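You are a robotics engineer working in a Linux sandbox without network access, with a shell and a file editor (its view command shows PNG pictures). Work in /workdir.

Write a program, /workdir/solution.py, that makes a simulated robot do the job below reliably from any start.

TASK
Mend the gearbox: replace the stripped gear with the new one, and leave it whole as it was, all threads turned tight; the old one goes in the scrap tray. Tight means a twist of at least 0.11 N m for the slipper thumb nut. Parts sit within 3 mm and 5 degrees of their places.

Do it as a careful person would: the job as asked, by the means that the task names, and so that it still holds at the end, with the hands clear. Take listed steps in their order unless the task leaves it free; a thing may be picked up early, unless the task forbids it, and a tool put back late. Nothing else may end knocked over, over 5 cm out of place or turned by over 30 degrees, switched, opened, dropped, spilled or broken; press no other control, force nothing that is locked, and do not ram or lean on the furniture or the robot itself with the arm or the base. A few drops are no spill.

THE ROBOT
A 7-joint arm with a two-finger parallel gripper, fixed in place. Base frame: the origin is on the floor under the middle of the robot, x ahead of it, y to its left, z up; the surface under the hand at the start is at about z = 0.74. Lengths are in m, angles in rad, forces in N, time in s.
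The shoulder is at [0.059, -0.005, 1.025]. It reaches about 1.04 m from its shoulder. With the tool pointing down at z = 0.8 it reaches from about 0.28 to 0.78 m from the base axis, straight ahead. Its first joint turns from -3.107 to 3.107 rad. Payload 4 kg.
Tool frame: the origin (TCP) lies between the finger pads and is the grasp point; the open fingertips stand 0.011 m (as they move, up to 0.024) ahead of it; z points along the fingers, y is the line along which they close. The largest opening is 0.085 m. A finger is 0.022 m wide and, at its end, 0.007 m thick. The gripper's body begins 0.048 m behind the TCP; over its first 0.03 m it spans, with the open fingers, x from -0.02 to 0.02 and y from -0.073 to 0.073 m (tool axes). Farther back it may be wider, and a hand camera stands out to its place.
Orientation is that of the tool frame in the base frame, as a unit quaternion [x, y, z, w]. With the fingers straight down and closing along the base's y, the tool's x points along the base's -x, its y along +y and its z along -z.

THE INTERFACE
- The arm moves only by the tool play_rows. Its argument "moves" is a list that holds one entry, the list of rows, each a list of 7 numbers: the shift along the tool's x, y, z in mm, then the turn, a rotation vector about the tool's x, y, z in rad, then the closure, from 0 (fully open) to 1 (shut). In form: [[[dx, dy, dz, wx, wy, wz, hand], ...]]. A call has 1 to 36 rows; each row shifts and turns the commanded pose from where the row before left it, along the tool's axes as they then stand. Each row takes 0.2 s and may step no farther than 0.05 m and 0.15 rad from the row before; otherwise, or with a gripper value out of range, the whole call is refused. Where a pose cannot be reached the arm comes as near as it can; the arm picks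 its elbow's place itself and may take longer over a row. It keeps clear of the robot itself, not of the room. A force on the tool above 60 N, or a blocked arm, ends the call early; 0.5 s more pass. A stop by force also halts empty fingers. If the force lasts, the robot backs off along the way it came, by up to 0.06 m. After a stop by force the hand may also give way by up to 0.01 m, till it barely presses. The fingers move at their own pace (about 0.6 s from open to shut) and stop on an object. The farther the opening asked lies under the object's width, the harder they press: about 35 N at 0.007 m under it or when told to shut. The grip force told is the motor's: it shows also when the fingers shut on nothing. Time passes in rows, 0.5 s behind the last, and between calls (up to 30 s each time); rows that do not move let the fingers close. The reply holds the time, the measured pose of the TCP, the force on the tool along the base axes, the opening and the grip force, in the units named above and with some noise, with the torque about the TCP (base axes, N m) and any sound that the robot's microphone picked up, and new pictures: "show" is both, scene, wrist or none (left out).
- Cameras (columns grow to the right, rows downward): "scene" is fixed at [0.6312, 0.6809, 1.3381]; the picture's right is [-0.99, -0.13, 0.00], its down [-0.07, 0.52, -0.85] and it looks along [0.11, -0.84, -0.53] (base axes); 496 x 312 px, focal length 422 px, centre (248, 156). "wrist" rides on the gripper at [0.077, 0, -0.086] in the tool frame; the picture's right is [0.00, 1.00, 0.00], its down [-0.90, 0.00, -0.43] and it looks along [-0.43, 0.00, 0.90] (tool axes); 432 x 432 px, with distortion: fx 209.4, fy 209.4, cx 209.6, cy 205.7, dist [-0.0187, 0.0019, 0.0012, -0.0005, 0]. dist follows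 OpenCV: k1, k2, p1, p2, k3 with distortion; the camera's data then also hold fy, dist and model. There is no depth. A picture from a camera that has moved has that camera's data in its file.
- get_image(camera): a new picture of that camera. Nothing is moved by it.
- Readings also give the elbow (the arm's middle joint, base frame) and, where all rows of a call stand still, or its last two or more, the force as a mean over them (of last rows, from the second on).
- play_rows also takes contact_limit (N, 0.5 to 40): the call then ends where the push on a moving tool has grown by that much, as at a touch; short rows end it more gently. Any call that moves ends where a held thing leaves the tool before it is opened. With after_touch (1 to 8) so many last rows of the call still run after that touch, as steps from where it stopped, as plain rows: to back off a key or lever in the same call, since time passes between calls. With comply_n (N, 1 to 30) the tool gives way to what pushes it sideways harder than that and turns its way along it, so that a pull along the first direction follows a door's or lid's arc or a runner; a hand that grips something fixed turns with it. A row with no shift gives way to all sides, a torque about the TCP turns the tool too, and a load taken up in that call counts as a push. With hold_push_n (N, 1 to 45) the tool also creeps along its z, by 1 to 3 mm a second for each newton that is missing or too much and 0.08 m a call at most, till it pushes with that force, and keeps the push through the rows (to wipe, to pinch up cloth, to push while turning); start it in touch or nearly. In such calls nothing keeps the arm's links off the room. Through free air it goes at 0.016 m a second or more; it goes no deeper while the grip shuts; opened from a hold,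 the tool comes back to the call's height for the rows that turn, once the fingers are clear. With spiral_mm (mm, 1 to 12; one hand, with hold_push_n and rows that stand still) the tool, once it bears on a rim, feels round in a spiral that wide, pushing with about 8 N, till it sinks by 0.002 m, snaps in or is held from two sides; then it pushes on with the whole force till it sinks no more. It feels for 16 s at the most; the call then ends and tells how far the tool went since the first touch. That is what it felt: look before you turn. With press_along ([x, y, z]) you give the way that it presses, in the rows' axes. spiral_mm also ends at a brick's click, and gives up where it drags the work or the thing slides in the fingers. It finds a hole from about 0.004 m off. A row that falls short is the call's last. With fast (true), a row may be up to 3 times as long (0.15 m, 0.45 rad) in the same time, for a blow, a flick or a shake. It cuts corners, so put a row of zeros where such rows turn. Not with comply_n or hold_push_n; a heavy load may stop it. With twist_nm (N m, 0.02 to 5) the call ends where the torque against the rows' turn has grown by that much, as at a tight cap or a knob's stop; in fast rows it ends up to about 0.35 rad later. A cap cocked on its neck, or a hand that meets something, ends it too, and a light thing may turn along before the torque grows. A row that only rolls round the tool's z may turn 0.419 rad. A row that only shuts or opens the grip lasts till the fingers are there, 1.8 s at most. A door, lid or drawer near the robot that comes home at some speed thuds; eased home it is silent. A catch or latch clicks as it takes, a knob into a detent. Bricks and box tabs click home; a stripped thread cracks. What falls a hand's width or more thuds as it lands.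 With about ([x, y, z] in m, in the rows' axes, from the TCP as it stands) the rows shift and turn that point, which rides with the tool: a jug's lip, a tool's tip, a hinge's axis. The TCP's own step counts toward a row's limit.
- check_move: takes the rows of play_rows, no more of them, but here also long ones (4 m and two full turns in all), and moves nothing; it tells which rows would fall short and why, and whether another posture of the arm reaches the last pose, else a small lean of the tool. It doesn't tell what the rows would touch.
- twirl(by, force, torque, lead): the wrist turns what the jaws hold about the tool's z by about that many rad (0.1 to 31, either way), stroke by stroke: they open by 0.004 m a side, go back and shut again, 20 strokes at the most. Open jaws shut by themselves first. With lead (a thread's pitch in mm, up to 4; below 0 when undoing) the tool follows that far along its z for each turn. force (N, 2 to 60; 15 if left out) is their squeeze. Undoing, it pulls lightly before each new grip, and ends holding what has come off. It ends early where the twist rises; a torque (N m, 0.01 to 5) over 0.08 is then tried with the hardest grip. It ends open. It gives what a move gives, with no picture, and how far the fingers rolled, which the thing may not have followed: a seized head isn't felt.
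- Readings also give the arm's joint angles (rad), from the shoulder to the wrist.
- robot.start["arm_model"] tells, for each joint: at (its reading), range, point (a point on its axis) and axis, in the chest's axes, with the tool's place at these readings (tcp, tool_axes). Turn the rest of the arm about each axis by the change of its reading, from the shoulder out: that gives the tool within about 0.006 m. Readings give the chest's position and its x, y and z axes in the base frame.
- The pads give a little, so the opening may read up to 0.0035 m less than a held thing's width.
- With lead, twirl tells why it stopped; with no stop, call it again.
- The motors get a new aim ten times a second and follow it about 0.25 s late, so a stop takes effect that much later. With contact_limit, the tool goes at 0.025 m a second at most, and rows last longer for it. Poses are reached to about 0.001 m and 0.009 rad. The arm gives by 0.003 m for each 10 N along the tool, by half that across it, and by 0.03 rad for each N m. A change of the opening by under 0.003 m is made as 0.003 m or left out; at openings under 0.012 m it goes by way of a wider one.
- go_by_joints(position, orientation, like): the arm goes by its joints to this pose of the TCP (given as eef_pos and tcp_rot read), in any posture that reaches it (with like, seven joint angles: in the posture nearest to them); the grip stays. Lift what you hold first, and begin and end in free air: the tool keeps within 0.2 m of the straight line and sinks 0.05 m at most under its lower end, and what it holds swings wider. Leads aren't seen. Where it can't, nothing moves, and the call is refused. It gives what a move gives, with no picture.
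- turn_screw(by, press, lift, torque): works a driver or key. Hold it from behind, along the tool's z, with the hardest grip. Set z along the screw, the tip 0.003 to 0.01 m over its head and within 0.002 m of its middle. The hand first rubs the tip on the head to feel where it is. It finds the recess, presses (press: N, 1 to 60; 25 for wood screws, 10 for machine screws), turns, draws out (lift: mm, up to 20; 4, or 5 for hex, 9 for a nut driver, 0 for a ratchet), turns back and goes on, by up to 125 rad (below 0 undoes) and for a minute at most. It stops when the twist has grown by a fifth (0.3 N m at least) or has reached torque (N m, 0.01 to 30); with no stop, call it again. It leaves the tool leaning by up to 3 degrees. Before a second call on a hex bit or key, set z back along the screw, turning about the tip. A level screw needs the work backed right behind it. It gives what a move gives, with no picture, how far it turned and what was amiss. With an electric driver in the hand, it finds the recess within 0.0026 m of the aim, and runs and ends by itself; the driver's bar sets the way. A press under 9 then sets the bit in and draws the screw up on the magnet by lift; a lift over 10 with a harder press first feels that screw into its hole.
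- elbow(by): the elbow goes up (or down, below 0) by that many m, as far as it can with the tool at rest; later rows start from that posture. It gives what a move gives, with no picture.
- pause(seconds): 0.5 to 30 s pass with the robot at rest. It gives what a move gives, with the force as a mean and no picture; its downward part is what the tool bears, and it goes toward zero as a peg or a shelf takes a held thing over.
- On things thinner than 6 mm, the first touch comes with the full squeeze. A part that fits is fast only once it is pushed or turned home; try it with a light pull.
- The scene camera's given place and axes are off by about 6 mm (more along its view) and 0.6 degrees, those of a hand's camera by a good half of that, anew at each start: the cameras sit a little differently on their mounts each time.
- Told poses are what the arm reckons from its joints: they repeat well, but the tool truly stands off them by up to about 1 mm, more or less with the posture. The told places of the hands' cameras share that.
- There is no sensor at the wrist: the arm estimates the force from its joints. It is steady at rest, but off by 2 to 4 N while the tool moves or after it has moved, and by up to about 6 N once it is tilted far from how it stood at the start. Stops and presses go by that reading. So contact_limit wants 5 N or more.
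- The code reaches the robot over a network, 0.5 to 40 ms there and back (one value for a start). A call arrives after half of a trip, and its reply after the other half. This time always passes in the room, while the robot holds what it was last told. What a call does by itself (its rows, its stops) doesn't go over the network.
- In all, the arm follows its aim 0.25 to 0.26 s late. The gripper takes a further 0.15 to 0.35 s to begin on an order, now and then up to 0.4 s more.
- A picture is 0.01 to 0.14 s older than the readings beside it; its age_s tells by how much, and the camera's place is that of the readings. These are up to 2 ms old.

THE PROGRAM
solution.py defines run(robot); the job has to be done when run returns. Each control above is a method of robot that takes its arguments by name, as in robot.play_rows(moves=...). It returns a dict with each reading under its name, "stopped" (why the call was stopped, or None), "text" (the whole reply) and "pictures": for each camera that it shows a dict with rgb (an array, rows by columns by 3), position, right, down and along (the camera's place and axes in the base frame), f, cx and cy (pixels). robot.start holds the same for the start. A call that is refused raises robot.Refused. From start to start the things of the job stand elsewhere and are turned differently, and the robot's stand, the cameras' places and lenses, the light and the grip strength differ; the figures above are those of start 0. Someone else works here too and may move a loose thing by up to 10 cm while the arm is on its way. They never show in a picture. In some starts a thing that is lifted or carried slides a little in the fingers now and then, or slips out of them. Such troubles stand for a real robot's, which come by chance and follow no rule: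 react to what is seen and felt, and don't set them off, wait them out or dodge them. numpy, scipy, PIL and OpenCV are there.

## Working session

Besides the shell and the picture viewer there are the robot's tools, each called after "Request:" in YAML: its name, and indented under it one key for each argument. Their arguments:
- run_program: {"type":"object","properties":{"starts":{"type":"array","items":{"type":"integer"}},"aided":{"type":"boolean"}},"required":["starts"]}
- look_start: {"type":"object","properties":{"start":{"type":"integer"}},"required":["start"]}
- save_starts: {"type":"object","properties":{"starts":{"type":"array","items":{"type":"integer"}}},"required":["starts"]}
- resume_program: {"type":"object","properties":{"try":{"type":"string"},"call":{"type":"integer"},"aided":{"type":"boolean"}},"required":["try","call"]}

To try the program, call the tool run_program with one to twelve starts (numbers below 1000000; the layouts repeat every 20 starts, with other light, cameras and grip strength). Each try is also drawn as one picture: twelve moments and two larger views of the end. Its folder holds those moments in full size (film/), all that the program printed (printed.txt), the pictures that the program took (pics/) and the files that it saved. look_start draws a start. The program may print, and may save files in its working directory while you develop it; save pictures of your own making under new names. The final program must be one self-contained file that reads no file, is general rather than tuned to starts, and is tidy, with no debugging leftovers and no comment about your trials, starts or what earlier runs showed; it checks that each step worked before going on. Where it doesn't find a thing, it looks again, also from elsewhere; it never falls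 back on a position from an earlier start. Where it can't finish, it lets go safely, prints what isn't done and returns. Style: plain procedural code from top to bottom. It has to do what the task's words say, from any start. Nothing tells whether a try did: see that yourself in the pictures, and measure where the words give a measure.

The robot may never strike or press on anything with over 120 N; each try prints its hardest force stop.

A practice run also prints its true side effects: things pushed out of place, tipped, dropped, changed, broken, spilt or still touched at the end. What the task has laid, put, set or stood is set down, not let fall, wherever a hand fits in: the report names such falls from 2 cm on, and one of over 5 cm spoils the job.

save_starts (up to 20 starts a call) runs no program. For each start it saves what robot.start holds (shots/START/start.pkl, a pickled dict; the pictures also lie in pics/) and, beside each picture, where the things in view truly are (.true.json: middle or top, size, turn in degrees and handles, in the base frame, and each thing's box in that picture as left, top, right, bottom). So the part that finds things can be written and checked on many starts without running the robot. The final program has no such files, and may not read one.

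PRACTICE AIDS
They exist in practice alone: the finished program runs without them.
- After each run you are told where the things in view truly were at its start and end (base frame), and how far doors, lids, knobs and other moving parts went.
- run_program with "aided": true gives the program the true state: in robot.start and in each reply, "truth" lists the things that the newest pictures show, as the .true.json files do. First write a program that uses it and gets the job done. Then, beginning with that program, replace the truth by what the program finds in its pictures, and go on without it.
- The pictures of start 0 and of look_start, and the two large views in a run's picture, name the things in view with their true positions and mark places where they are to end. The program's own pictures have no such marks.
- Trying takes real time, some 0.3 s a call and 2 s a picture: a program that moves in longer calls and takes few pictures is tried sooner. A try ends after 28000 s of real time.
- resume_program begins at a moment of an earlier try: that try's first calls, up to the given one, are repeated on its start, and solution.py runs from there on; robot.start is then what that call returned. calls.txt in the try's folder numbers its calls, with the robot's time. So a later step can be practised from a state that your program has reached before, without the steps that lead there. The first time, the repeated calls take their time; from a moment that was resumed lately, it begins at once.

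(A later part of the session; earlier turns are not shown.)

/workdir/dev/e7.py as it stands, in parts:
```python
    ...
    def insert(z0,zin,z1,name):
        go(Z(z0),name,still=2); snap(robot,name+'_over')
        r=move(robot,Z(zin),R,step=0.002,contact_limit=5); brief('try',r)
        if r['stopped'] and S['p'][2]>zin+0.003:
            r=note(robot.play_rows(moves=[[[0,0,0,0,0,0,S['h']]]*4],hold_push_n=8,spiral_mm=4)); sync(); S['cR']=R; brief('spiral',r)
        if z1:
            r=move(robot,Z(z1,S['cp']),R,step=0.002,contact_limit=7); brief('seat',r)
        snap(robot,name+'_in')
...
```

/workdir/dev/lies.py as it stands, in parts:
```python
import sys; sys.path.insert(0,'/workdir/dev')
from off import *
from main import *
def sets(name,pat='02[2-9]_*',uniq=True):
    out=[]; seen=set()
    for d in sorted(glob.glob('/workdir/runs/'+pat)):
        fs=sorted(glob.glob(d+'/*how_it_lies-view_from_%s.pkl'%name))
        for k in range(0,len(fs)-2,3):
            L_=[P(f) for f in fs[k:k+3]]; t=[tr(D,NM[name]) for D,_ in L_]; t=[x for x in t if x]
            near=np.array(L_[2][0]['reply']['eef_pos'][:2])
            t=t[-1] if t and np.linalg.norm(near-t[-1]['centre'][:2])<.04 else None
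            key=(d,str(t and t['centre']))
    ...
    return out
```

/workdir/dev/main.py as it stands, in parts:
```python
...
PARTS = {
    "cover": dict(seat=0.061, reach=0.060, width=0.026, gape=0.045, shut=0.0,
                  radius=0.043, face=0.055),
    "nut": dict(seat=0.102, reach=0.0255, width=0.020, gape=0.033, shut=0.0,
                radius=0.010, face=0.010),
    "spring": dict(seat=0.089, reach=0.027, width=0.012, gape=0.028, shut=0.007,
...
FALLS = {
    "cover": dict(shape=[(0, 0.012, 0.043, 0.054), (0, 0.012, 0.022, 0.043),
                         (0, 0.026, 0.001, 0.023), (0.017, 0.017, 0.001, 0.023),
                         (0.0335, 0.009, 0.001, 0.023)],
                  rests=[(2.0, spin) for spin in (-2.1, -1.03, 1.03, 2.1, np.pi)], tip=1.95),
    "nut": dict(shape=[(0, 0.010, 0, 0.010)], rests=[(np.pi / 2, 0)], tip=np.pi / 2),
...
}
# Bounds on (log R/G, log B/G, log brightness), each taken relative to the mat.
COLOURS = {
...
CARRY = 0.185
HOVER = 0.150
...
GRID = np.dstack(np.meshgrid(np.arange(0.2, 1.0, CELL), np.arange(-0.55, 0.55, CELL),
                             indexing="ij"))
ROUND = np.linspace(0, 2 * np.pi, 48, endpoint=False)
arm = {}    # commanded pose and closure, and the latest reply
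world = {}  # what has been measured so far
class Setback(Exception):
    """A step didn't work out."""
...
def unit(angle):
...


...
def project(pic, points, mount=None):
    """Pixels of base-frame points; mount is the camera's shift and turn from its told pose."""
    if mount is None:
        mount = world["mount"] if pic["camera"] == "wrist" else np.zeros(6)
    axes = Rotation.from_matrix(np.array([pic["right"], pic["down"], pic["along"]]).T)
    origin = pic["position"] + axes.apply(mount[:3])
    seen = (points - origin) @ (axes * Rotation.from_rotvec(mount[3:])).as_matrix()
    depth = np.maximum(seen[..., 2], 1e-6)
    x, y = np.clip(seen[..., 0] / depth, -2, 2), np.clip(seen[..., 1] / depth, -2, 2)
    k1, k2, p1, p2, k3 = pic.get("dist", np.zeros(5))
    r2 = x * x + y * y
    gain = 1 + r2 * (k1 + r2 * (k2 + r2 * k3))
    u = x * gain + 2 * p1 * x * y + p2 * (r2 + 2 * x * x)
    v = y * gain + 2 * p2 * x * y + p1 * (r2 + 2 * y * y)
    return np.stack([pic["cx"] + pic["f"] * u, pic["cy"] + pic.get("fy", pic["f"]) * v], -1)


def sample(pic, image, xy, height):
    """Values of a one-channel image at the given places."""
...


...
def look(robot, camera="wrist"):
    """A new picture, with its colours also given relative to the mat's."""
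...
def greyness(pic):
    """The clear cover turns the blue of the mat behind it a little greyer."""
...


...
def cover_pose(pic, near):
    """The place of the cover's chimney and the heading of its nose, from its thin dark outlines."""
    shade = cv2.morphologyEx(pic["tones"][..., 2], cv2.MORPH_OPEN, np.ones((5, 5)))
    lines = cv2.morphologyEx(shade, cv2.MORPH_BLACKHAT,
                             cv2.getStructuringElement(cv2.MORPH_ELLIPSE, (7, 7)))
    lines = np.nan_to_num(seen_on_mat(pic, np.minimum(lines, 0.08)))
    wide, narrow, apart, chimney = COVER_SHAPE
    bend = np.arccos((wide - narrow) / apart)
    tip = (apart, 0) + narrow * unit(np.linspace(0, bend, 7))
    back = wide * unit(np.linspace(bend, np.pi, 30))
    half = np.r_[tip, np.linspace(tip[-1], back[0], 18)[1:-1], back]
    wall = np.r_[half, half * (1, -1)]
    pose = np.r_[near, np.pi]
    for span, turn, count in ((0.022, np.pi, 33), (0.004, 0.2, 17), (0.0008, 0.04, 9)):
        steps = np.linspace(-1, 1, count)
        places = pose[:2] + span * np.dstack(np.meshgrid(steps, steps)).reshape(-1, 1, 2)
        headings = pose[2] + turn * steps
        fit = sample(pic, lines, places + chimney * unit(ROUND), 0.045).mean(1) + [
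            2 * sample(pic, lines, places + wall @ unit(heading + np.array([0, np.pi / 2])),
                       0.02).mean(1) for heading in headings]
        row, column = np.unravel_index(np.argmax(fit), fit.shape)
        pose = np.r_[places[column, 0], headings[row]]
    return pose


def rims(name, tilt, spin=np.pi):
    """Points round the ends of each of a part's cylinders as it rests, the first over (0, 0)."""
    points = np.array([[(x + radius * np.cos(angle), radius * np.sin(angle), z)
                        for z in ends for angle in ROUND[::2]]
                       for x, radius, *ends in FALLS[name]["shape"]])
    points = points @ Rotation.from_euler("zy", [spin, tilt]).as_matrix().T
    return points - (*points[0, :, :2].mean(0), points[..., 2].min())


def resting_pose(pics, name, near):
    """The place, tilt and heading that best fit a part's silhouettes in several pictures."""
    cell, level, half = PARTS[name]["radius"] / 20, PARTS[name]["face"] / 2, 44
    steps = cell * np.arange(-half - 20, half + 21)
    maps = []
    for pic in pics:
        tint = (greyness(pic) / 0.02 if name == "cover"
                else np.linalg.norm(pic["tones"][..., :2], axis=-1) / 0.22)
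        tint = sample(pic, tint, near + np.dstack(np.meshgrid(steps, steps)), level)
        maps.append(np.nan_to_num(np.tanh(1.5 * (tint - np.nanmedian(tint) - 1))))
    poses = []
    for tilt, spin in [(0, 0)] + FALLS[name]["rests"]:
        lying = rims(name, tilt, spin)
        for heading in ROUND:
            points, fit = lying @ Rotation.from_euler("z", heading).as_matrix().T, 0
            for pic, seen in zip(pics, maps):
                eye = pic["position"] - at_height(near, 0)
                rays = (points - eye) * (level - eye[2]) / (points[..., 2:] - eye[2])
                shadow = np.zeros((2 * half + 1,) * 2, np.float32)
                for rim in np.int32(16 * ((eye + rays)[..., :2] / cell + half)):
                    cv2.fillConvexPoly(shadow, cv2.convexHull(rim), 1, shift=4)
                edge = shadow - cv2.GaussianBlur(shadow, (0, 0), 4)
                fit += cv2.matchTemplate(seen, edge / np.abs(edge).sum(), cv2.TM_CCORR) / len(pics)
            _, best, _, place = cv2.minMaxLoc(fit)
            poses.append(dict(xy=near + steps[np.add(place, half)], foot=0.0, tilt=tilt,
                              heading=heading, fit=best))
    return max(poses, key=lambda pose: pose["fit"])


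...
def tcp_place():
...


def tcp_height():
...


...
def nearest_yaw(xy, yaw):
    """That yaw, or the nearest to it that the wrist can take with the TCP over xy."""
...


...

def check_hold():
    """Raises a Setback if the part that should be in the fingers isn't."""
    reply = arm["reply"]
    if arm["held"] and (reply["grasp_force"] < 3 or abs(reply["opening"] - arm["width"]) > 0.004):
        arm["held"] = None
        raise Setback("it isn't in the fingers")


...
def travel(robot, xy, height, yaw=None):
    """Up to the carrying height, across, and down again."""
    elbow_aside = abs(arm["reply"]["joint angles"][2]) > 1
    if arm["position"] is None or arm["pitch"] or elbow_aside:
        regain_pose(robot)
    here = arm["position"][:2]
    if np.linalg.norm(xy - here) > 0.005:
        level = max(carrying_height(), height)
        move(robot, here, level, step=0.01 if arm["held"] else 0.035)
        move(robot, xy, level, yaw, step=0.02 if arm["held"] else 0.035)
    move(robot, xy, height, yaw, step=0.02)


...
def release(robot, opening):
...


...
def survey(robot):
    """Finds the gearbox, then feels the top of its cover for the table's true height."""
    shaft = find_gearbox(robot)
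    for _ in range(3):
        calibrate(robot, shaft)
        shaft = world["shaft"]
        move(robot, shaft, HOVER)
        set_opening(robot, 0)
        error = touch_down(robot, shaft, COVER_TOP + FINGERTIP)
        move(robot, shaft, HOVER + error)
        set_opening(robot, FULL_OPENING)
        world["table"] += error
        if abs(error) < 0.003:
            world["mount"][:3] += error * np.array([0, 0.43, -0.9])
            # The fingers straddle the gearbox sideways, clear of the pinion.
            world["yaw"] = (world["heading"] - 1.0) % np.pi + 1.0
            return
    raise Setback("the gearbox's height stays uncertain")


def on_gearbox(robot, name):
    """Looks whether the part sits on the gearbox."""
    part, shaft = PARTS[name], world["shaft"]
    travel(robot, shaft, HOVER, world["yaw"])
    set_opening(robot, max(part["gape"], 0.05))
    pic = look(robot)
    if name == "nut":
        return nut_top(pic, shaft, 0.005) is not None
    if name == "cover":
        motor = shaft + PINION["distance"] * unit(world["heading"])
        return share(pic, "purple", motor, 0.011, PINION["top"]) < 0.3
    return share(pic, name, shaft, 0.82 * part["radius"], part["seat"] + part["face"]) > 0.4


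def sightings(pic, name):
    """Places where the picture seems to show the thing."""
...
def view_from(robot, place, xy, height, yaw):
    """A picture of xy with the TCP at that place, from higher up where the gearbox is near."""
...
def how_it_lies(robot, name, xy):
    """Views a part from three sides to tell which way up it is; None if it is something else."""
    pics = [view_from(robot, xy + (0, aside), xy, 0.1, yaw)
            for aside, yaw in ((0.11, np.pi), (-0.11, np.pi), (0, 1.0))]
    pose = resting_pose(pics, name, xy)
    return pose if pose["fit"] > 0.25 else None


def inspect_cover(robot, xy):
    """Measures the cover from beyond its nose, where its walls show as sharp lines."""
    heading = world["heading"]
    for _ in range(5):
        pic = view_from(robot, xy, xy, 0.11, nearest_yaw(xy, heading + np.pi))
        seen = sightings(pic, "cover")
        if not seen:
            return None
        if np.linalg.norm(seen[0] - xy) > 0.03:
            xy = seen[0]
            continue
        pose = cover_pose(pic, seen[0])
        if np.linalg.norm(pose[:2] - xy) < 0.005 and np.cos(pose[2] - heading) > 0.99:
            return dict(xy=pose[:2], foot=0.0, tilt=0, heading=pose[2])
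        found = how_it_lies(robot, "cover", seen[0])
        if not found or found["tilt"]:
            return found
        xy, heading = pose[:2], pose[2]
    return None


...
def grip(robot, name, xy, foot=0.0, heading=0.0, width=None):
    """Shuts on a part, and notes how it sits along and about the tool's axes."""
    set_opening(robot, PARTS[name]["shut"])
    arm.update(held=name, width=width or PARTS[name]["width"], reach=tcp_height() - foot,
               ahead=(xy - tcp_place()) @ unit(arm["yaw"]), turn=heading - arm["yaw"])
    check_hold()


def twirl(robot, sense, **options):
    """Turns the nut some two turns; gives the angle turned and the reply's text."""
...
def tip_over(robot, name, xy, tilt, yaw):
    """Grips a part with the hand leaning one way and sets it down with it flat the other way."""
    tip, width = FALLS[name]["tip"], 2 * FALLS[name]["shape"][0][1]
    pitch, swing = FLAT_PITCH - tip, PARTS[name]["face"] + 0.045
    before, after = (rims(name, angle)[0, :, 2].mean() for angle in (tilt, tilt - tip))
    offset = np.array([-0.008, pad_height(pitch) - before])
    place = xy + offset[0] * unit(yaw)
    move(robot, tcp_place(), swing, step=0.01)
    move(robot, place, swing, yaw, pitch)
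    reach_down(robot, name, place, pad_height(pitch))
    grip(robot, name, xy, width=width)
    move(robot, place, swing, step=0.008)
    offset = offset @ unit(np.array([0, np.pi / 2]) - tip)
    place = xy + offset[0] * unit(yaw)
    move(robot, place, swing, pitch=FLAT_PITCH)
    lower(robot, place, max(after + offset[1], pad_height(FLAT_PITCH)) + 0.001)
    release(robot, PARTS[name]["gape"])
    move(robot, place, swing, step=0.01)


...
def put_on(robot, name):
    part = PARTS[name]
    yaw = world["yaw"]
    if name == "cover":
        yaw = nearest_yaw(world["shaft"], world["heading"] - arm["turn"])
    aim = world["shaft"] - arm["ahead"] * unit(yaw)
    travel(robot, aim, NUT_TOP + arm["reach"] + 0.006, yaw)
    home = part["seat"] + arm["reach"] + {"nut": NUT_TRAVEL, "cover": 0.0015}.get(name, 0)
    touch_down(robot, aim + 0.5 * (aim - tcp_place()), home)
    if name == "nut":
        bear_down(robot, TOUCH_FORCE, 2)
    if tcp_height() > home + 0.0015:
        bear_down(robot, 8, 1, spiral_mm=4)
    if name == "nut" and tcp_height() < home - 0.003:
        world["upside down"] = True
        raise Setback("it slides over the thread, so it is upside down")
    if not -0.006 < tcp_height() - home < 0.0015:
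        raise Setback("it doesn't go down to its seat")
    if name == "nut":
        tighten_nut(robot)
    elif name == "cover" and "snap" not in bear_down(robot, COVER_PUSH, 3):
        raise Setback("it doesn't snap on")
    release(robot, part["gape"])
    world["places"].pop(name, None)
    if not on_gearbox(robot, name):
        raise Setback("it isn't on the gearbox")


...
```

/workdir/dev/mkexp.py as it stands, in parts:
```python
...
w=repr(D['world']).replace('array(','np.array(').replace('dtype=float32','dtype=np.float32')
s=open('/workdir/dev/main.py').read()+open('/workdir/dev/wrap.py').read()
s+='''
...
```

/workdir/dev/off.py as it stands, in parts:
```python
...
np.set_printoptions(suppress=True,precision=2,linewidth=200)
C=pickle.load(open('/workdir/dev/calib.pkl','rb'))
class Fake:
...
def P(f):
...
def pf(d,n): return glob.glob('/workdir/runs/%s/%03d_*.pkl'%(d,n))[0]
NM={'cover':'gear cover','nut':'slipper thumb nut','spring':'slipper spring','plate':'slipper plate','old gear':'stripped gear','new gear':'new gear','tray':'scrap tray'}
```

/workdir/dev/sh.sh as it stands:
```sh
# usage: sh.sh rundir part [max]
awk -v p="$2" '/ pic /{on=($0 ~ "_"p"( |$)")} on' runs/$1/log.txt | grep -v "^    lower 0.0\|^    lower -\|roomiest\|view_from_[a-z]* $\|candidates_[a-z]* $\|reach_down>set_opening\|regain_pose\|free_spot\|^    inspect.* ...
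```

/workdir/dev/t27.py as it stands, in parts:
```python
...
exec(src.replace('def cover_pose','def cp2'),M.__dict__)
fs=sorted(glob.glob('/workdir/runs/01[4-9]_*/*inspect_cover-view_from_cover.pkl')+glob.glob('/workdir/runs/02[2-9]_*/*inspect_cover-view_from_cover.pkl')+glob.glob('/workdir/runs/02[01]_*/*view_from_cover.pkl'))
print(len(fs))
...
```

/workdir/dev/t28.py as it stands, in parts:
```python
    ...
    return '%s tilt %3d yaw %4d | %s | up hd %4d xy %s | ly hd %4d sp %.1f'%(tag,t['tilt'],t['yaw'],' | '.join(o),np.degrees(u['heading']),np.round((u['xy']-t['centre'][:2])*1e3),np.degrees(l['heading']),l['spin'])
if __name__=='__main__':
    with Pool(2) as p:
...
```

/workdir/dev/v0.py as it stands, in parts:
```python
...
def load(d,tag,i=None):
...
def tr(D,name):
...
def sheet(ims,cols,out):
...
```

```bash
cd /workdir/dev; cat > t29.py <<'E'
import sys; sys.path.insert(0,'/workdir/dev')
from off import *
from main import *
from multiprocessing import Pool
cv2.setNumThreads(1)
fs=sorted(glob.glob('/workdir/runs/02[0-5]_*/*_cover.pkl')+glob.glob('/workdir/runs/018_start52/*_cover.pkl')+glob.glob('/workdir/runs/01[46]_*/*candidates_cover.pkl'))
def ev(f):
    D,pic=P(f)
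    if not D['truth'] or D['camera']!='wrist' or D['held'] or 'on_gearbox' in f: return
    t=tr(D,'gear cover')
    grey = greyness(pic)
    places = GRID[::4, ::4].reshape(-1, 2)
    places = places[np.linalg.norm(places - pic["position"][:2], axis=1) < 0.25]
    inside, outside = (sample(pic, grey, places[:, None] + radius * unit(ROUND[::2]), 0.015) for radius in (0.02, 0.045))
    fit = np.nan_to_num(np.tanh((inside - outside) / 0.025)).mean(1)
    d=np.linalg.norm(places-t['centre'][:2],axis=1) if t else np.ones(len(places))
    return f[14:].replace('-view_from_cover.pkl',''),t['tilt'] if t else -1,fit[d<.03].max() if (d<.03).any() else -1,fit[d>.06].max(),D['reply']['opening'],D['reply']['eef_pos'][2]-.74
if __name__=='__main__':
    with Pool(2) as p: R=[r for r in p.map(ev,fs) if r]
    pickle.dump(R,open('t29.pkl','wb'))
    for nm,sel in (('up',lambda r:r[1]==0),('ly',lambda r:r[1]>0)):
        for hi in (0,1):
            v=[r[2] for r in R if sel(r) and r[2]>-1 and r[4]>.02 and (r[5]>.14)==hi]; print(nm,hi,len(v),np.round(np.percentile(v,[0,5,10,25,50,75,100]),2))
    print('false',np.round(np.percentile([r[3] for r in R],[0,25,50,75,90,95,99,100]),2))
    for r in R:
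        if r[1]>0 and r[5]>.14: print(r)
E
time python3 t29.py
```

```text
up 0 95 [0.46 0.54 0.55 0.76 0.83 0.9  0.98]
up 1 73 [0.   0.   0.26 0.6  0.76 0.89 0.98]
ly 0 60 [0.37 0.55 0.61 0.79 0.91 0.96 0.99]
ly 1 23 [0.13 0.27 0.32 0.67 0.88 0.95 0.99]
false [0.35 0.42 0.47 0.51 0.54 0.57 0.6  0.64]
('020_start60/011_truth_cover.pkl', 114, np.float32(0.6213584), np.float32(0.4770403), 0.0596, 0.15000000000000002)
('020_start61/011_truth_cover.pkl', 114, np.float32(0.94213027), np.float32(0.5150315), 0.0595, 0.1503)
('021_start62/011_truth_cover.pkl', 114, np.float32(0.980392), np.float32(0.5367212), 0.0601, 0.15000000000000002)
('021_start63/011_truth_cover.pkl', 114, np.float32(0.8820017), np.float32(0.45908642), 0.0595, 0.14949999999999997)
('021_start64/011_truth_cover.pkl', 114, np.float32(0.92302674), np.float32(0.4878924), 0.06, 0.14959999999999996)
('021_start66/011_truth_cover.pkl', 114, np.float32(0.9909699), np.float32(0.4706892), 0.06, 0.15039999999999998)
('021_start69/011_truth_cover.pkl', 114, np.float32(0.9929783), np.float32(0.42441502), 0.0599, 0.14990000000000003)
('021_start71/011_truth_cover.pkl', 114, np.float32(0.9672987), np.float32(0.49924698), 0.0608, 0.14990000000000003)
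('021_start72/011_truth_cover.pkl', 114, np.float32(0.97933674), np.float32(0.5029388), 0.0599, 0.1501)
('021_start73/011_truth_cover.pkl', 114, np.float32(0.9452365), np.float32(0.50503695), 0.0596, 0.1503)
('021_start75/011_truth_cover.pkl', 114, np.float32(0.95972425), np.float32(0.58552164), 0.0602, 0.1503)
('025_start82/012_truth_cover.pkl', 114, np.float32(0.937092), np.float32(0.48325515), 0.06, 0.1501)
('025_start82/013_locate-candidates_cover.pkl', 114, np.float32(0.792109), np.float32(0.46052983), 0.06, 0.2249)
('025_start82/018_free_lane-room_on_mat_cover.pkl', 114, np.float32(0.13243286), np.float32(0.4477996), 0.06, 0.28469999999999995)
('025_start83/012_truth_cover.pkl', 114, np.float32(0.8525109), np.float32(0.43810853), 0.0597, 0.1511)
('025_start83/013_locate-candidates_cover.pkl', 114, np.float32(0.66175324), np.float32(0.41116437), 0.0597, 0.22509999999999997)
('025_start83/018_free_lane-room_on_mat_cover.pkl', 114, np.float32(0.85326654), np.float32(0.40008995), 0.0597, 0.2851999999999999)
('025_start97/012_truth_cover.pkl', 114, np.float32(0.91592866), np.float32(0.54689777), 0.0601, 0.1503)
('025_start97/013_locate-candidates_cover.pkl', 114, np.float32(0.30672714), np.float32(0.39862052), 0.0601, 0.2248)
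('025_start97/014_locate-candidates_cover.pkl', 114, np.float32(0.26047796), np.float32(0.39526638), 0.0601, 0.22440000000000004)
('025_start97/015_locate-candidates_cover.pkl', 114, -1, np.float32(0.39026514), 0.0601, 0.2247)
('025_start97/016_locate-candidates_cover.pkl', 114, np.float32(0.76387113), np.float32(0.45007133), 0.0601, 0.22509999999999997)
('025_start97/021_free_lane-room_on_mat_cover.pkl', 114, np.float32(0.6822308), np.float32(0.5006511), 0.0601, 0.2849999999999999)
('025_start97/026_free_lane-room_on_mat_cover.pkl', 114, np.float32(0.373899), np.float32(0.5267401), 0.0449, 0.2803)
real	0m6.678s
user	0m8.561s
sys	0m3.635s
```

```bash
cd /workdir; bash dev/sh.sh 025_start86 spring 1,45 170; echo ......; bash dev/sh.sh 025_start86 plate 1,40 170; echo; cat runs/025_start86/printed.txt | tail -12
```

```text
#195 pic 031 wrist on_gearbox_spring ['nut [0.472, 0.115, 0.745] 135.0 0']
    on_gearbox True
#197  take_off>reach_down>  [0.5893, 0.0496, 0.8559] o 0.0283 g 0.1 
#198  take_off>grip>  [0.5892, 0.0496, 0.8559] o 0.012 g 20.1 
   ahead 0.52 turn -180.0
#207  release>  [0.4364, -0.0073, 0.822] o 0.0599 g 0.1 
#212 pic 033 wrist truth_spring ['spring [0.432, -0.029, 0.746] 173.0 90']
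    resting_pose spring {'xy': [431.2, -28.3], 'tilt': 0.0, 'heading': 0.0, 'fit': 336.6}
#236  approach>reach_down>  [0.4321, -0.028, 0.7875] o 0.028 g 0.0 ['touch']
#237  approach>reach_down>  [0.4323, -0.0279, 0.7871] o 0.028 g 0.0 ['touch']
    lower 19.9
   !! #237 pick_up the fingers can't get round it [0.4323, -0.0279, 0.7871] 0.028 0.0 stopped in row 3: the force on the tool changed by as much as was asked; the command
#241 pic 040 wrist inspect-view_from_spring ['cover [0.465, -0.013, 0.767] -91.0 0']
    resting_pose spring {'xy': [431.2, -28.5], 'tilt': 0.0, 'heading': 7.5, 'fit': 343.2}
#256  approach>reach_down>  [0.4324, -0.0276, 0.7663] o 0.028 g 0.1 
#257  grip>  [0.4324, -0.0276, 0.7654] o 0.0171 g 30.4 
   !! #257 check_hold it isn't in the fingers [0.4324, -0.0276, 0.7654] 0.0171 30.4 None []
#261 pic 044 wrist inspect-view_from_spring ['spring [0.432, 0.051, 0.805] 53.0 90']
#265 pic 045 wrist inspect-view_from_spring ['spring [0.433, 0.169, 0.805] 56.0 91']
#269 pic 046 wrist inspect-view_from_spring ['spring [0.432, 0.289, 0.804] 57.0 91']
    inspect spring None
#273 pic 047 wrist locate-candidates_spring ['spring [0.592, 0.052, 0.944] 57.0 91']
#278 pic 049 wrist locate-candidates_spring ['spring [0.432, 0.052, 0.945] 57.0 91']
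#283 pic 051 wrist inspect-view_from_spring ['spring [0.648, 0.123, 0.904] 57.0 91']
    inspect spring None
#287 pic 052 wrist locate-candidates_spring ['spring [0.492, 0.212, 0.945] 58.0 91']
#292 pic 054 wrist locate-candidates_spring ['spring [0.492, -0.108, 0.944] 58.0 91']
#297 pic 056 wrist locate-candidates_spring ['spring [0.318, 0.176, 0.944] 57.0 91']
#302 pic 058 wrist inspect-view_from_spring ['spring [0.341, 0.022, 0.804] 57.0 91']
#306 pic 059 wrist inspect-view_from_spring ['spring [0.341, 0.141, 0.804] 57.0 91']
    inspect spring None
#310 pic 060 wrist locate-candidates_spring ['spring [0.353, -0.078, 0.944] 58.0 91']
   !! #311 pick_up the spring wasn't found [0.3527, -0.0785, 0.9631] 0.0168 29.2 None []
#315  on_gearbox>  [0.5905, 0.0518, 0.8875] o 0.0504 g 0.0 
......
#316 pic 062 wrist on_gearbox_plate ['plate [0.59, 0.049, 0.823] -90.0 0', 'spring [0.467, 0.187, 0.752] -147.0 124', 'old gear [0.59, 0.049, 0.815] -90.0 0']
    on_gearbox True
#318  take_off>reach_down>  [0.5906, 0.0516, 0.8454] o 0.0445 g 0.0 
#319  take_off>grip>  [0.5901, 0.0516, 0.8454] o 0.016 g 30.8 
   ahead -1.48 turn -180.0
#328  release>  [0.4379, -0.0048, 0.8782] o 0.0599 g 0.1 ['heard: thud']
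#333 pic 064 wrist truth_plate ['plate [0.44, -0.037, 0.749] 32.0 134', 'cover [0.466, -0.013, 0.767] -91.0 0']
    inspect plate None
    resting_pose plate {'xy': [465.9, 116.0], 'tilt': 0.0, 'heading': 0.0, 'fit': 214.0}
    inspect plate None
    resting_pose plate {'xy': [465.9, 116.0], 'tilt': 0.0, 'heading': 0.0, 'fit': 215.9}
    inspect plate None
    resting_pose plate {'xy': [440.2, -36.9], 'tilt': 180.0, 'heading': 7.5, 'fit': 344.4}
#403 pic 083 wrist free_lane-room_on_mat_plate 
   lane (array([ 0.34, -0.11]), np.float64(1.5707963267948966))
#408  approach>reach_down>  [0.44, -0.0355, 0.7856] o 0.044 g 0.3 ['touch']
#409  approach>reach_down>  [0.4405, -0.0368, 0.7851] o 0.044 g 0.1 ['touch']
    lower 20.9
   !! #409 stand_up the fingers can't get round it [0.4405, -0.0368, 0.7851] 0.044 0.1 stopped in row 3: the force on the tool changed by as much as was asked; the comman
    resting_pose plate {'xy': [440.2, -36.9], 'tilt': 180.0, 'heading': 7.5, 'fit': 341.3}
#429 pic 088 wrist free_lane-room_on_mat_plate 
#433 pic 089 wrist free_lane-room_on_mat_plate 
   lane (array([ 0.34, -0.14]), np.float64(4.71238898038469))
#438  approach>reach_down>  [0.4396, -0.0363, 0.7853] o 0.044 g 0.1 ['touch']
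#439  approach>reach_down>  [0.4391, -0.0362, 0.7851] o 0.044 g 0.0 ['touch']
    lower 20.9
   !! #439 stand_up the fingers can't get round it [0.4391, -0.0362, 0.7851] 0.044 0.0 stopped in row 3: the force on the tool changed by as much as was asked; the comman
    resting_pose plate {'xy': [440.2, -36.9], 'tilt': 180.0, 'heading': 7.5, 'fit': 341.9}
#459 pic 094 wrist free_lane-room_on_mat_plate 
   lane (array([ 0.33, -0.14]), np.float64(1.5707963267948966))
#464  approach>reach_down>  [0.4387, -0.0362, 0.7857] o 0.044 g 0.1 ['touch']
#465  approach>reach_down>  [0.4387, -0.0357, 0.7856] o 0.044 g 0.2 ['touch']
    lower 21.4
   !! #465 stand_up the fingers can't get round it [0.4387, -0.0357, 0.7856] 0.044 0.2 stopped in row 3: the force on the tool changed by as much as was asked; the comman

cover 0 -> 0; nut 180 -> 0; spring 90 the fingers can't get round it
spring 90 it isn't in the fingers
spring 90 the spring wasn't found
plate 134 the fingers can't get round it
plate 134 the fingers can't get round it
plate 134 the fingers can't get round it
```

```bash
cd /workdir; cat runs/025_start88/printed.txt | tail -12; bash dev/sh.sh 025_start88 plate 1,40 170; ls runs/025_start88/film
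```

```text
cover 0 -> 0; nut 180 -> 0; spring 90 -> 180; plate None -> None; #318 pic 052 wrist on_gearbox_plate 
    on_gearbox True
#320  take_off>reach_down>  [0.7409, 0.0499, 0.8458] o 0.0444 g 0.1 
#321  take_off>grip>  [0.7405, 0.0499, 0.8461] o 0.0159 g 38.8 
   ahead 0.35 turn -180.0
#330  release>  [0.4648, 0.1583, 0.8622] o 0.0599 g 0.1 ['heard: thud']
#335 pic 054 wrist truth_plate 
#336 pic 055 scene truth_plate 
    inspect plate {'xy': [487.7, 116.9], 'tilt': 0.0, 'heading': -90.1}
#354  approach>reach_down>  [0.4882, 0.1166, 0.7674] o 0.0437 g 0.1 
#355  grip>  [0.4883, 0.1166, 0.7675] o 0.0166 g 38.8 
   ahead 0.28 turn -180.0
#356 pic 060 wrist truth_plate 
#357 pic 061 scene truth_plate 
#365  park>set_down>touch_down>move  [0.5876, -0.0745, 0.7732] o 0.0166 g 38.8 ['touch']
#366  park>set_down>touch_down>move  [0.5881, -0.0744, 0.7725] o 0.0166 g 38.8 ['touch']
    touch_down 5.0
#367  park>set_down>release>  [0.5876, -0.0743, 0.7719] o 0.0444 g 0.0 
00_0s.png
01_25s.png
02_51s.png
03_86s.png
04_113s.png
05_145s.png
06_243s.png
07_423s.png
08_499s.png
09_649s.png
10_805s.png
11_855s.png
```

```bash
cd /workdir/dev; cat > t30.py <<'E'
import sys; sys.path.insert(0,'/workdir/dev')
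from off import *
ims=[]
for f in sorted(glob.glob('/workdir/runs/025_start88/0[56]*_plate.pkl')):
    D=pickle.load(open(f,'rb')); print(f[26:],[(t['name'],t.get('centre'),t.get('tilt')) for t in D['truth']] if D['camera']=='wrist' else '')
    if D['camera']=='wrist': ims.append(D['pic']['rgb'])
sheet(ims[-6:],3,'/workdir/m1.png')
E
python3 t30.py | cut -c1-400; tail -5 ../runs/025_start88/log.txt | cut -c1-200
```

```text
052_on_gearbox_plate.pkl []
053_free_spot-room_on_mat_plate.pkl []
054_truth_plate.pkl []
055_truth_plate.pkl 
056_locate-candidates_plate.pkl []
057_locate-candidates_plate.pkl 
058_inspect-view_from_plate.pkl []
059_inspect-view_from_plate.pkl []
060_truth_plate.pkl []
061_truth_plate.pkl 
062_free_spot-room_on_mat_plate.pkl []
    roomiest_yaw 1568.7
#365 play_rows park>set_down>touch_down>move {'contact_limit': 6} t 850.8 p [0.5876, -0.0745, 0.7732] F [1.3, 0.2, 0.7] Tz 0.07 o 0.0166 g 38.8 ['touch']
#366 play_rows park>set_down>touch_down>move {'contact_limit': 6} t 852.1 p [0.5881, -0.0744, 0.7725] F [-0.2, 0.3, 1.4] Tz 0.11 o 0.0166 g 38.8 ['touch']
    touch_down 5.0
#367 play_rows park>set_down>release>set_opening  t 853.5 p [0.5876, -0.0743, 0.7719] F [1.2, -0.2, -1.3] Tz -0.03 o 0.0444 g 0.0 
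```

View /workdir/m1.png

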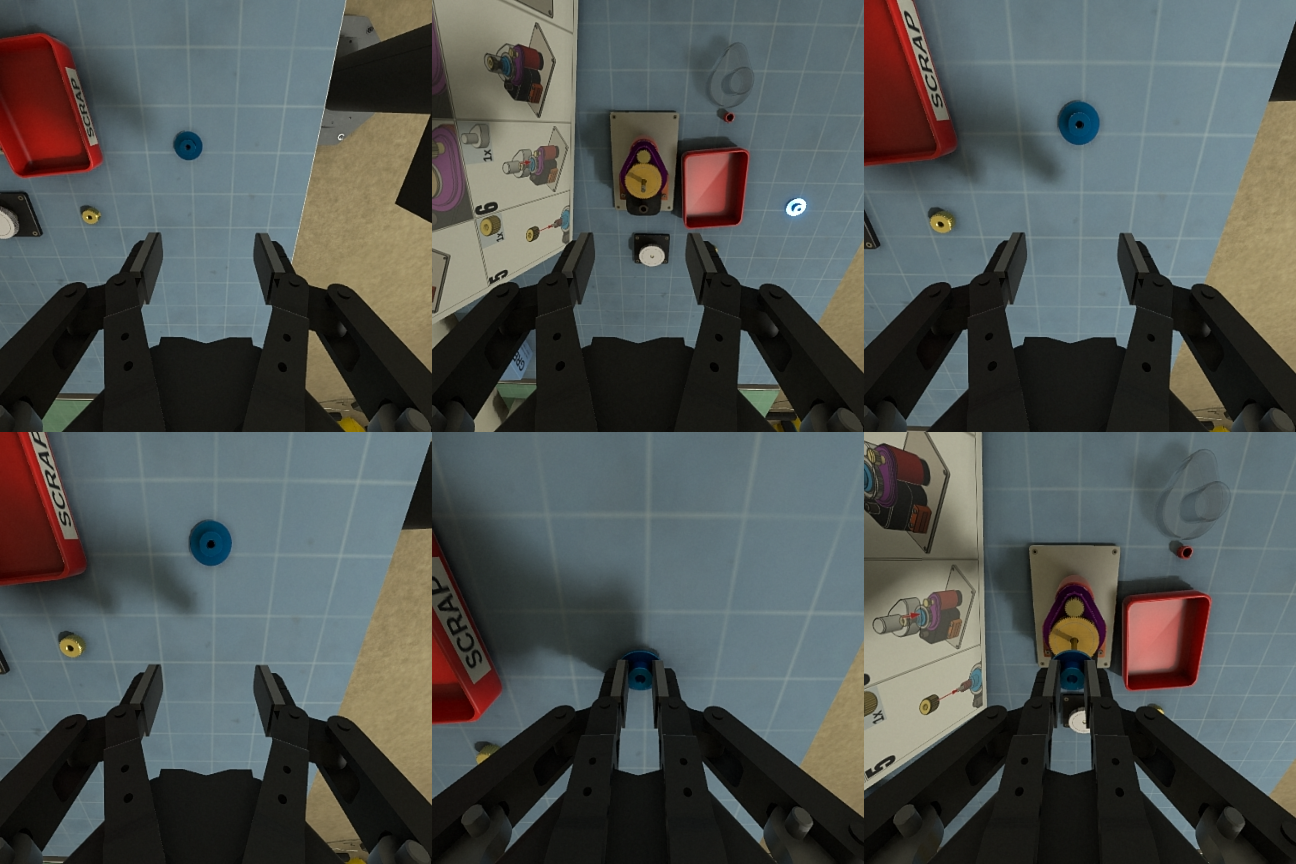

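```bash
cd /workdir; cp dev/main.py dev/main_v2.py; python3 - <<'E'
s=open('dev/main.py').read()
def rep(a,b):
    global s
    assert s.count(a)==1,(s.count(a),a)
    s=s.replace(a,b)
rep('''# Bounds on (log R/G''','''# All that shows of the clear cover as it stands: its roof, the hole in that, and its cap.
COVER_ROOFS = [(0, 0.026, 0.023, 0.024), (0.017, 0.0175, 0.023, 0.024),
               (0.0335, 0.009, 0.023, 0.024), (0, -0.012, 0.023, 0.024), (0, 0.012, 0.054, 0.055)]
# Bounds on (log R/G''')
rep('''def rims(name, tilt, spin=np.pi):
    """Points round the ends of each of a part's cylinders as it rests, the first over (0, 0)."""
    points = np.array([[(x + radius * np.cos(angle), radius * np.sin(angle), z)
                        for z in ends for angle in ROUND[::2]]
                       for x, radius, *ends in FALLS[name]["shape"]])
    points = points @ Rotation.from_euler("zy", [spin, tilt]).as_matrix().T
    return points - (*points[0, :, :2].mean(0), points[..., 2].min())
''','''def rims(shape, tilt, spin=np.pi):
    """Points round the ends of each of a shape's cylinders as it rests, the first over (0, 0)."""
    points = np.array([[(x + radius * np.cos(angle), radius * np.sin(angle), z)
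                        for z in ends for angle in ROUND[::2]] for x, radius, *ends in shape])
    points = points @ Rotation.from_euler("zy", [spin, tilt]).as_matrix().T
    return points - (*points[0, :, :2].mean(0), min(points[..., 2].min(), 0))
''')
rep('greyness(pic) / 0.02 if name','greyness(pic) / 0.016 if name')
rep('''        lying = rims(name, tilt, spin)
        for heading in ROUND:
            points, fit = lying @ Rotation.from_euler("z", heading).as_matrix().T, 0
''','''        roofs_only = name == "cover" and not tilt
        shape = COVER_ROOFS if roofs_only else FALLS[name]["shape"]
        resting = rims(shape, tilt, spin)
        for heading in ROUND:
            points = resting @ Rotation.from_euler("z", heading).as_matrix().T
            fit = -0.06 if roofs_only else 0
''')
rep('''                for rim in np.int32(16 * ((eye + rays)[..., :2] / cell + half)):
                    cv2.fillConvexPoly(shadow, cv2.convexHull(rim), 1, shift=4)
''','''                outlines = np.int32(16 * ((eye + rays)[..., :2] / cell + half))
                for outline, (_, radius, *_) in zip(outlines, shape):
                    cv2.fillConvexPoly(shadow, cv2.convexHull(outline), int(radius > 0), shift=4)
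''')
rep('''(rims(name, angle)[0, :, 2].mean() for angle in (tilt, tilt - tip))''','''(rims(shape, angle)[0, :, 2].mean() for angle in (tilt, tilt - tip))''')
rep('''    tip, width = FALLS[name]["tip"], 2 * FALLS[name]["shape"][0][1]
''','''    shape, tip = FALLS[name]["shape"], FALLS[name]["tip"]
''')
rep('grip(robot, name, xy, width=width)','grip(robot, name, xy, width=2 * shape[0][1])')
rep('''    for _ in range(5):
        pic = view_from(robot, xy, xy, 0.11, nearest_yaw(xy, heading + np.pi))
        seen = sightings(pic, "cover")
        if not seen:
            return None
        if np.linalg.norm(seen[0] - xy) > 0.03:
            xy = seen[0]
            continue
        pose = cover_pose(pic, seen[0])
        if np.linalg.norm(pose[:2] - xy) < 0.005 and np.cos(pose[2] - heading) > 0.99:
            return dict(xy=pose[:2], foot=0.0, tilt=0, heading=pose[2])
        found = how_it_lies(robot, "cover", seen[0])
        if not found or found["tilt"]:
            return found
        xy, heading = pose[:2], pose[2]
    return None
''','''    for _ in range(5):
        pic = view_from(robot, xy, xy, 0.11, nearest_yaw(xy, heading + np.pi))
        seen = (sightings(pic, "cover") + [xy])[0]
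        if np.linalg.norm(seen - xy) > 0.03:
            xy = seen
            continue
        pose, fit = cover_pose(pic, xy)
        as_expected = np.linalg.norm(pose[:2] - xy) < 0.005 and np.cos(pose[2] - heading) > 0.98
        if as_expected and fit > 0.06:
            return dict(xy=pose[:2], foot=0.0, tilt=0, heading=pose[2])
        found = how_it_lies(robot, "cover", seen)
        if not found or found["tilt"]:
            return found
        xy, heading = found["xy"], found["heading"]
    return None
''')
rep('''    """The place of the cover's chimney and the heading of its nose, from its thin dark outlines."""''','''    """The cover's chimney and its nose's heading, from its thin dark outlines, and the fit."""''')
rep('''        pose = np.r_[places[column, 0], headings[row]]
    return pose
''','''        pose = np.r_[places[column, 0], headings[row]]
    return pose, fit.max()
''')
rep('''    shaft = world["shaft"]
    for shift in ((0, 0), (-0.16, 0), (-0.1, 0.16), (-0.1, -0.16), (-0.28, 0.12), (-0.28, -0.12)):
        view = shaft + shift
        travel(robot, view * max(1, 0.36 / np.linalg.norm(view)), CARRY + 0.04, world["yaw"])
        pics = [look(robot)] if name == "cover" else [look(robot), look(robot, "scene")]
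        for xy in [xy for pic in pics for xy in sightings(pic, name)[:2]]:
            if 0.3 < np.linalg.norm(xy) < 0.9:
                yield xy
''','''    shifts = ((0, 0), (-0.16, 0), (-0.1, 0.16), (-0.1, -0.16), (-0.28, 0.12), (-0.28, -0.12))
    for height, yaw in ((CARRY + 0.04, world["yaw"]), (HOVER, 1.5 * np.pi)):
        for view in world["shaft"] + shifts:
            travel(robot, view * max(1, 0.36 / np.linalg.norm(view)), height, yaw)
            pics = [look(robot)] if name == "cover" else [look(robot), look(robot, "scene")]
            for xy in [xy for pic in pics for xy in sightings(pic, name)[:2]]:
                if 0.3 < np.linalg.norm(xy) < 0.9:
                    yield xy
''')
rep('''               ahead=(xy - tcp_place()) @ unit(arm["yaw"]), turn=heading - arm["yaw"])
    check_hold()
''','''               ahead=(xy - tcp_place()) @ unit(arm["yaw"]), turn=heading - arm["yaw"])
    if not holding():
        release(robot, PARTS[name]["gape"])
        raise Setback("the fingers didn't get hold of it")
''')
rep('''def check_hold():
    """Raises a Setback if the part that should be in the fingers isn't."""
    reply = arm["reply"]
    if arm["held"] and (reply["grasp_force"] < 3 or abs(reply["opening"] - arm["width"]) > 0.004):
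''','''def holding():
    reply = arm["reply"]
    return reply["grasp_force"] > 3 and abs(reply["opening"] - arm["width"]) < 0.004


def check_hold():
    """Raises a Setback if the part that should be in the fingers isn't."""
    if arm["held"] and not holding():
''')
rep('tcp_height() < home - 0.003:','tcp_height() < home - 0.004:')
open('dev/main.py','w').write(s)
E
cd dev; cat > t31.py <<'E'
from lies import *
cv2.setNumThreads(1)
from multiprocessing import Pool
S=sets('cover')
def ev(s):
    tag,w,t,pics,near=s; M.world.update(w); r=resting_pose(pics,'cover',near)
    o=[round(resting_pose(pics,'cover',near+d)['fit'],2) for d in ((.1,0),(-.09,.03))]
    err=np.round((r['xy']-t['centre'][:2]+(.008*unit(np.radians(t['yaw'])) if not t['tilt'] else 0))*1e3,1)
    return '%s tilt %3d yaw %4d -> %.1f fit %.2f hd %4d err %s  false %s'%(tag,t['tilt'],t['yaw'],r['tilt'],r['fit'],np.degrees(r['heading']),err,o)
if __name__=='__main__':
    with Pool(2) as p:
        for r in p.map(ev,S): print(r)
E
python3 t31.py
```

```text
022_start80/015_ tilt   0 yaw  176 -> 0.0 fit 0.49 hd  180 err [-1.6 -0.2]  false [0.16, 0.13]
022_start82/015_ tilt   0 yaw -172 -> 0.0 fit 0.59 hd  187 err [-1.1 -0.8]  false [0.12, 0.16]
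025_start80/015_ tilt   0 yaw -174 -> 0.0 fit 0.44 hd  187 err [-0.7 -1.6]  false [0.14, 0.18]
025_start81/015_ tilt   0 yaw -104 -> 0.0 fit 0.60 hd  254 err [-0.  -1.1]  false [0.11, 0.21]
025_start82/015_ tilt 114 yaw -154 -> 2.0 fit 0.52 hd  105 err [-0.5 19.2]  false [0.13, 0.26]
025_start82/020_ tilt   0 yaw  -28 -> 0.0 fit 0.54 hd  330 err [-1.9 -0.6]  false [0.16, 0.23]
025_start82/031_ tilt   0 yaw  -24 -> 0.0 fit 0.55 hd  337 err [-1.8 -1. ]  false [0.18, 0.18]
025_start83/015_ tilt 114 yaw  158 -> 2.0 fit 0.39 hd   52 err [16.  12.7]  false [0.13, 0.2]
025_start83/020_ tilt   0 yaw  -27 -> 0.0 fit 0.53 hd  330 err [ 0.  -0.2]  false [0.15, 0.13]
025_start86/015_ tilt   0 yaw  -41 -> 0.0 fit 0.49 hd  322 err [-1.  -0.8]  false [0.14, 0.15]
025_start88/018_ tilt   0 yaw -150 -> 0.0 fit 0.54 hd  202 err [ 0.4 -2.2]  false [0.14, 0.16]
025_start94/015_ tilt   0 yaw  -61 -> 0.0 fit 0.51 hd  299 err [ 0.4 -0.3]  false [0.13, 0.18]
025_start97/018_ tilt 114 yaw -166 -> 2.0 fit 0.42 hd   82 err [ 3.8 12.7]  false [0.14, 0.17]
025_start97/023_ tilt 114 yaw  178 -> 2.0 fit 0.48 hd   74 err [ 8.1 16.4]  false [0.13, 0.3]
025_start97/031_ tilt   0 yaw  -26 -> 0.0 fit 0.49 hd  337 err [-1.7 -2. ]  false [0.17, 0.12]
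```

```bash
cd /workdir; sed -i 's/pose\["fit"\] > 0.25/pose["fit"] > 0.28/' dev/main.py; bash dev/sh.sh 025_start97 cover 1,60 190
```

```text
#29 pic 010 wrist on_gearbox_cover 
    on_gearbox True
#31  take_off>reach_down>  [0.6905, 0.0495, 0.861] o 0.0452 g 0.0 
#32  take_off>grip>  [0.6905, 0.0496, 0.8612] o 0.0269 g 31.5 
   ahead 0.32 turn -267.3
#33  take_off>move  [0.6902, 0.049, 0.922] o 0.0269 g 31.1 ['heard: pop']
#41  release>  [0.5124, -0.1372, 0.8301] o 0.0601 g 0.0 
#46 pic 012 wrist truth_cover ['cover [0.488, -0.139, 0.759] -166.0 114']
    resting_pose cover {'xy': [492.3, -126.5], 'tilt': 114.6, 'heading': 82.5, 'fit': 407.4}
#82 pic 021 wrist free_lane-room_on_mat_cover 
   lane (array([ 0.47, -0.09]), np.float64(1.5707963267948966))
#87  approach>reach_down>  [0.4956, -0.1256, 0.7998] o 0.0449 g 0.3 ['touch']
#88  approach>reach_down>  [0.4998, -0.1251, 0.7954] o 0.0452 g 0.9 ['touch']
#89  approach>reach_down>  [0.4988, -0.1248, 0.7827] o 0.0452 g 1.1 ['touch']
    lower 18.7
   !! #89 stand_up the fingers can't get round it [0.4988, -0.1248, 0.7827] 0.0452 1.1 stopped in row 6: the force on the tool changed by as much as was asked; the commanded pose now lies on
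#91 pic 022 wrist inspect_cover-view_from_cover ['cover [0.472, -0.148, 0.759] 178.0 114']
    resting_pose cover {'xy': [480.3, -133.0], 'tilt': 114.6, 'heading': 75.0, 'fit': 457.9}
#107 pic 026 wrist free_lane-room_on_mat_cover 
   lane (array([ 0.47, -0.1 ]), np.float64(1.5707963267948966))
#112  approach>reach_down>  [0.4879, -0.1318, 0.7626] o 0.0449 g 0.0 
#113  grip>  [0.4874, -0.131, 0.7642] o 0.0261 g 31.8 
   ahead 3.72 turn -180.0
#117  set_down>touch_down>move  [0.4762, -0.0955, 0.7643] o 0.0261 g 31.7 ['touch']
    touch_down 0.1
#118  set_down>release>  [0.4766, -0.0964, 0.7642] o 0.0452 g 0.1 
#123  tip_over>reach_down>  [0.4762, -0.1045, 0.7645] o 0.0452 g 0.0 
#124  tip_over>grip>  [0.4763, -0.1051, 0.7652] o 0.0265 g 31.6 
   ahead 8.10 turn -90.0
#126  tip_over>move  [0.4745, -0.0833, 0.84] o 0.0 g 24.3 ['stopped in row 33: the held thing left the tool; the commanded pose is now the measured one']
   !! #126 check_hold it isn't in the fingers [0.4745, -0.0833, 0.84] 0.0 24.3 stopped in row 33: the held thing left the tool; the commanded pose is now the measured one []
#132 pic 027 wrist inspect_cover-view_from_cover ['cover [0.484, -0.091, 0.767] -26.0 0']
    inspect cover None
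    resting_pose cover {'xy': [478.2, -57.9], 'tilt': 114.6, 'heading': 90.0, 'fit': 311.7}
#160 pic 034 wrist free_lane-room_on_mat_cover 
   lane (array([ 0.48, -0.06]), np.float64(1.5707963267948966))
#165  approach>reach_down>  [0.4773, -0.0573, 0.7634] o 0.0445 g 0.0 
#166  grip>  [0.4774, -0.0573, 0.7639] o 0.0 g 25.8 
   !! #166 check_hold it isn't in the fingers [0.4774, -0.0573, 0.7639] 0.0 25.8 None []
#170  on_gearbox>  [0.6895, 0.0508, 0.8901] o 0.0495 g 0.2 
```

```bash
cd /workdir; sed -n '/#41 /,/#113 /p' runs/025_start97/log.txt | cut -c1-220 | head -70; cd dev; python3 - <<'E'
from off import *
for f in sorted(glob.glob('/workdir/runs/025_start97/0[12]*_cover.pkl')):
    D=pickle.load(open(f,'rb')); r=D['reply']; print(f[26:],np.round(np.array(r['eef_pos'])*1e3,1),np.round(Rotation.from_quat(r['tcp_rot']).as_euler('ZYX',degrees=True),1),np.round(r['joint angles'],2))
E
```

```text
#41 play_rows release>set_opening  t 70.5 p [0.5124, -0.1372, 0.8301] F [-1.0, -1.9, -0.4] Tz 0.13 o 0.0601 g 0.0 
#44 go_by_joints travel>regain_pose>go_by_joints  t 76.7 p [0.5126, -0.1376, 0.8892] F [-0.2, -0.1, 0.2] Tz -0.11 o 0.0601 g 0.0 
#46 pic 012 wrist truth_cover ['cover [0.488, -0.139, 0.759] -166.0 114']
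#50 pic 013 wrist locate-candidates_cover 
#54 pic 014 wrist locate-candidates_cover 
#58 pic 015 wrist locate-candidates_cover 
#62 pic 016 wrist locate-candidates_cover 
#66 pic 017 wrist inspect_cover-view_from_cover 
#70 pic 018 wrist how_it_lies-view_from_cover 
#74 pic 019 wrist how_it_lies-view_from_cover 
#78 pic 020 wrist how_it_lies-view_from_cover 
    resting_pose cover {'xy': [492.3, -126.5], 'foot': 0.0, 'tilt': 114.6, 'heading': 82.5, 'fit': 407.4}
    inspect cover {'xy': [492.3, -126.5], 'foot': 0.0, 'tilt': 114.6, 'heading': 82.5, 'fit': 407.4}
#82 pic 021 wrist free_lane-room_on_mat_cover 
   lane (array([ 0.47, -0.09]), np.float64(1.5707963267948966))
    roomiest_yaw 4581.5
#86 play_rows pick_up>stand_up>approach>reach_down>set_opening  t 141.1 p [0.4923, -0.1258, 0.8186] F [0.9, -0.2, -0.6] Tz -0.03 o 0.0449 g 0.0 
#87 play_rows pick_up>stand_up>approach>reach_down>lower>move {'contact_limit': 8} t 143.2 p [0.4956, -0.1256, 0.7998] F [-0.2, -0.6, -1.0] Tz 0.02 o 0.0449 g 0.3 ['touch']
#88 play_rows pick_up>stand_up>approach>reach_down>lower>move {'contact_limit': 8} t 144.5 p [0.4998, -0.1251, 0.7954] F [0.7, 0.1, 0.5] Tz -0.07 o 0.0452 g 0.9 ['touch']
#89 play_rows pick_up>stand_up>approach>reach_down>lower>move {'contact_limit': 8} t 146.2 p [0.4988, -0.1248, 0.7827] F [0.2, 1.7, 0.6] Tz -0.04 o 0.0452 g 1.1 ['touch']
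    lower 18.7
   !! #89 stand_up the fingers can't get round it [0.4988, -0.1248, 0.7827] 0.0452 1.1 stopped in row 6: the force on the tool changed by as much as was asked; the commanded pose now lies on the row's line, as far along 
#91 pic 022 wrist inspect_cover-view_from_cover ['cover [0.472, -0.148, 0.759] 178.0 114']
#95 pic 023 wrist how_it_lies-view_from_cover 
#99 pic 024 wrist how_it_lies-view_from_cover 
#103 pic 025 wrist how_it_lies-view_from_cover 
    resting_pose cover {'xy': [480.3, -133.0], 'foot': 0.0, 'tilt': 114.6, 'heading': 75.0, 'fit': 457.9}
    inspect cover {'xy': [480.3, -133.0], 'foot': 0.0, 'tilt': 114.6, 'heading': 75.0, 'fit': 457.9}
#107 pic 026 wrist free_lane-room_on_mat_cover 
   lane (array([ 0.47, -0.1 ]), np.float64(1.5707963267948966))
    roomiest_yaw 4450.6
#111 play_rows pick_up>stand_up>approach>reach_down>set_opening  t 192.1 p [0.487, -0.1307, 0.8169] F [-0.3, -1.5, -0.2] Tz -0.07 o 0.0449 g 0.1 
#112 play_rows pick_up>stand_up>approach>reach_down>lower>move {'contact_limit': 8} t 195.8 p [0.4879, -0.1318, 0.7626] F [2.7, -0.5, -0.2] Tz 0.04 o 0.0449 g 0.0 
    lower -1.4
#113 play_rows pick_up>stand_up>grip>set_opening  t 197.6 p [0.4874, -0.131, 0.7642] F [-0.3, 0.2, 3.2] Tz 0.0 o 0.0261 g 31.8 Traceback (most recent call last):
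  File "<stdin>", line 3, in <module>
NameError: name 'Rotation' is not defined
```

```bash
cd /workdir; python3 - <<'E'
s=open('dev/main.py').read()
def rep(a,b):
    global s
    assert s.count(a)==1,(s.count(a),a)
    s=s.replace(a,b)
rep('width=0.026, gape=0.045','width=0.026, gape=0.062')
rep('''    elbow_aside = abs(arm["reply"]["joint angles"][2]) > 1
    if arm["position"] is None or arm["pitch"] or elbow_aside:
''','''    elbow_aside = abs(arm["reply"]["joint angles"][2]) > 1
    astray = arm["position"] is None or np.linalg.norm(arm["position"][:2] - tcp_place()) > 0.003
    if astray or arm["pitch"] or elbow_aside:
''')
open('dev/main.py','w').write(s)
E
cat dev/main.py dev/wrap.py > solution.py; python3 -m pyflakes dev/main.py 2>&1 | head
```

```text
python3.13: No module named pyflakes
```

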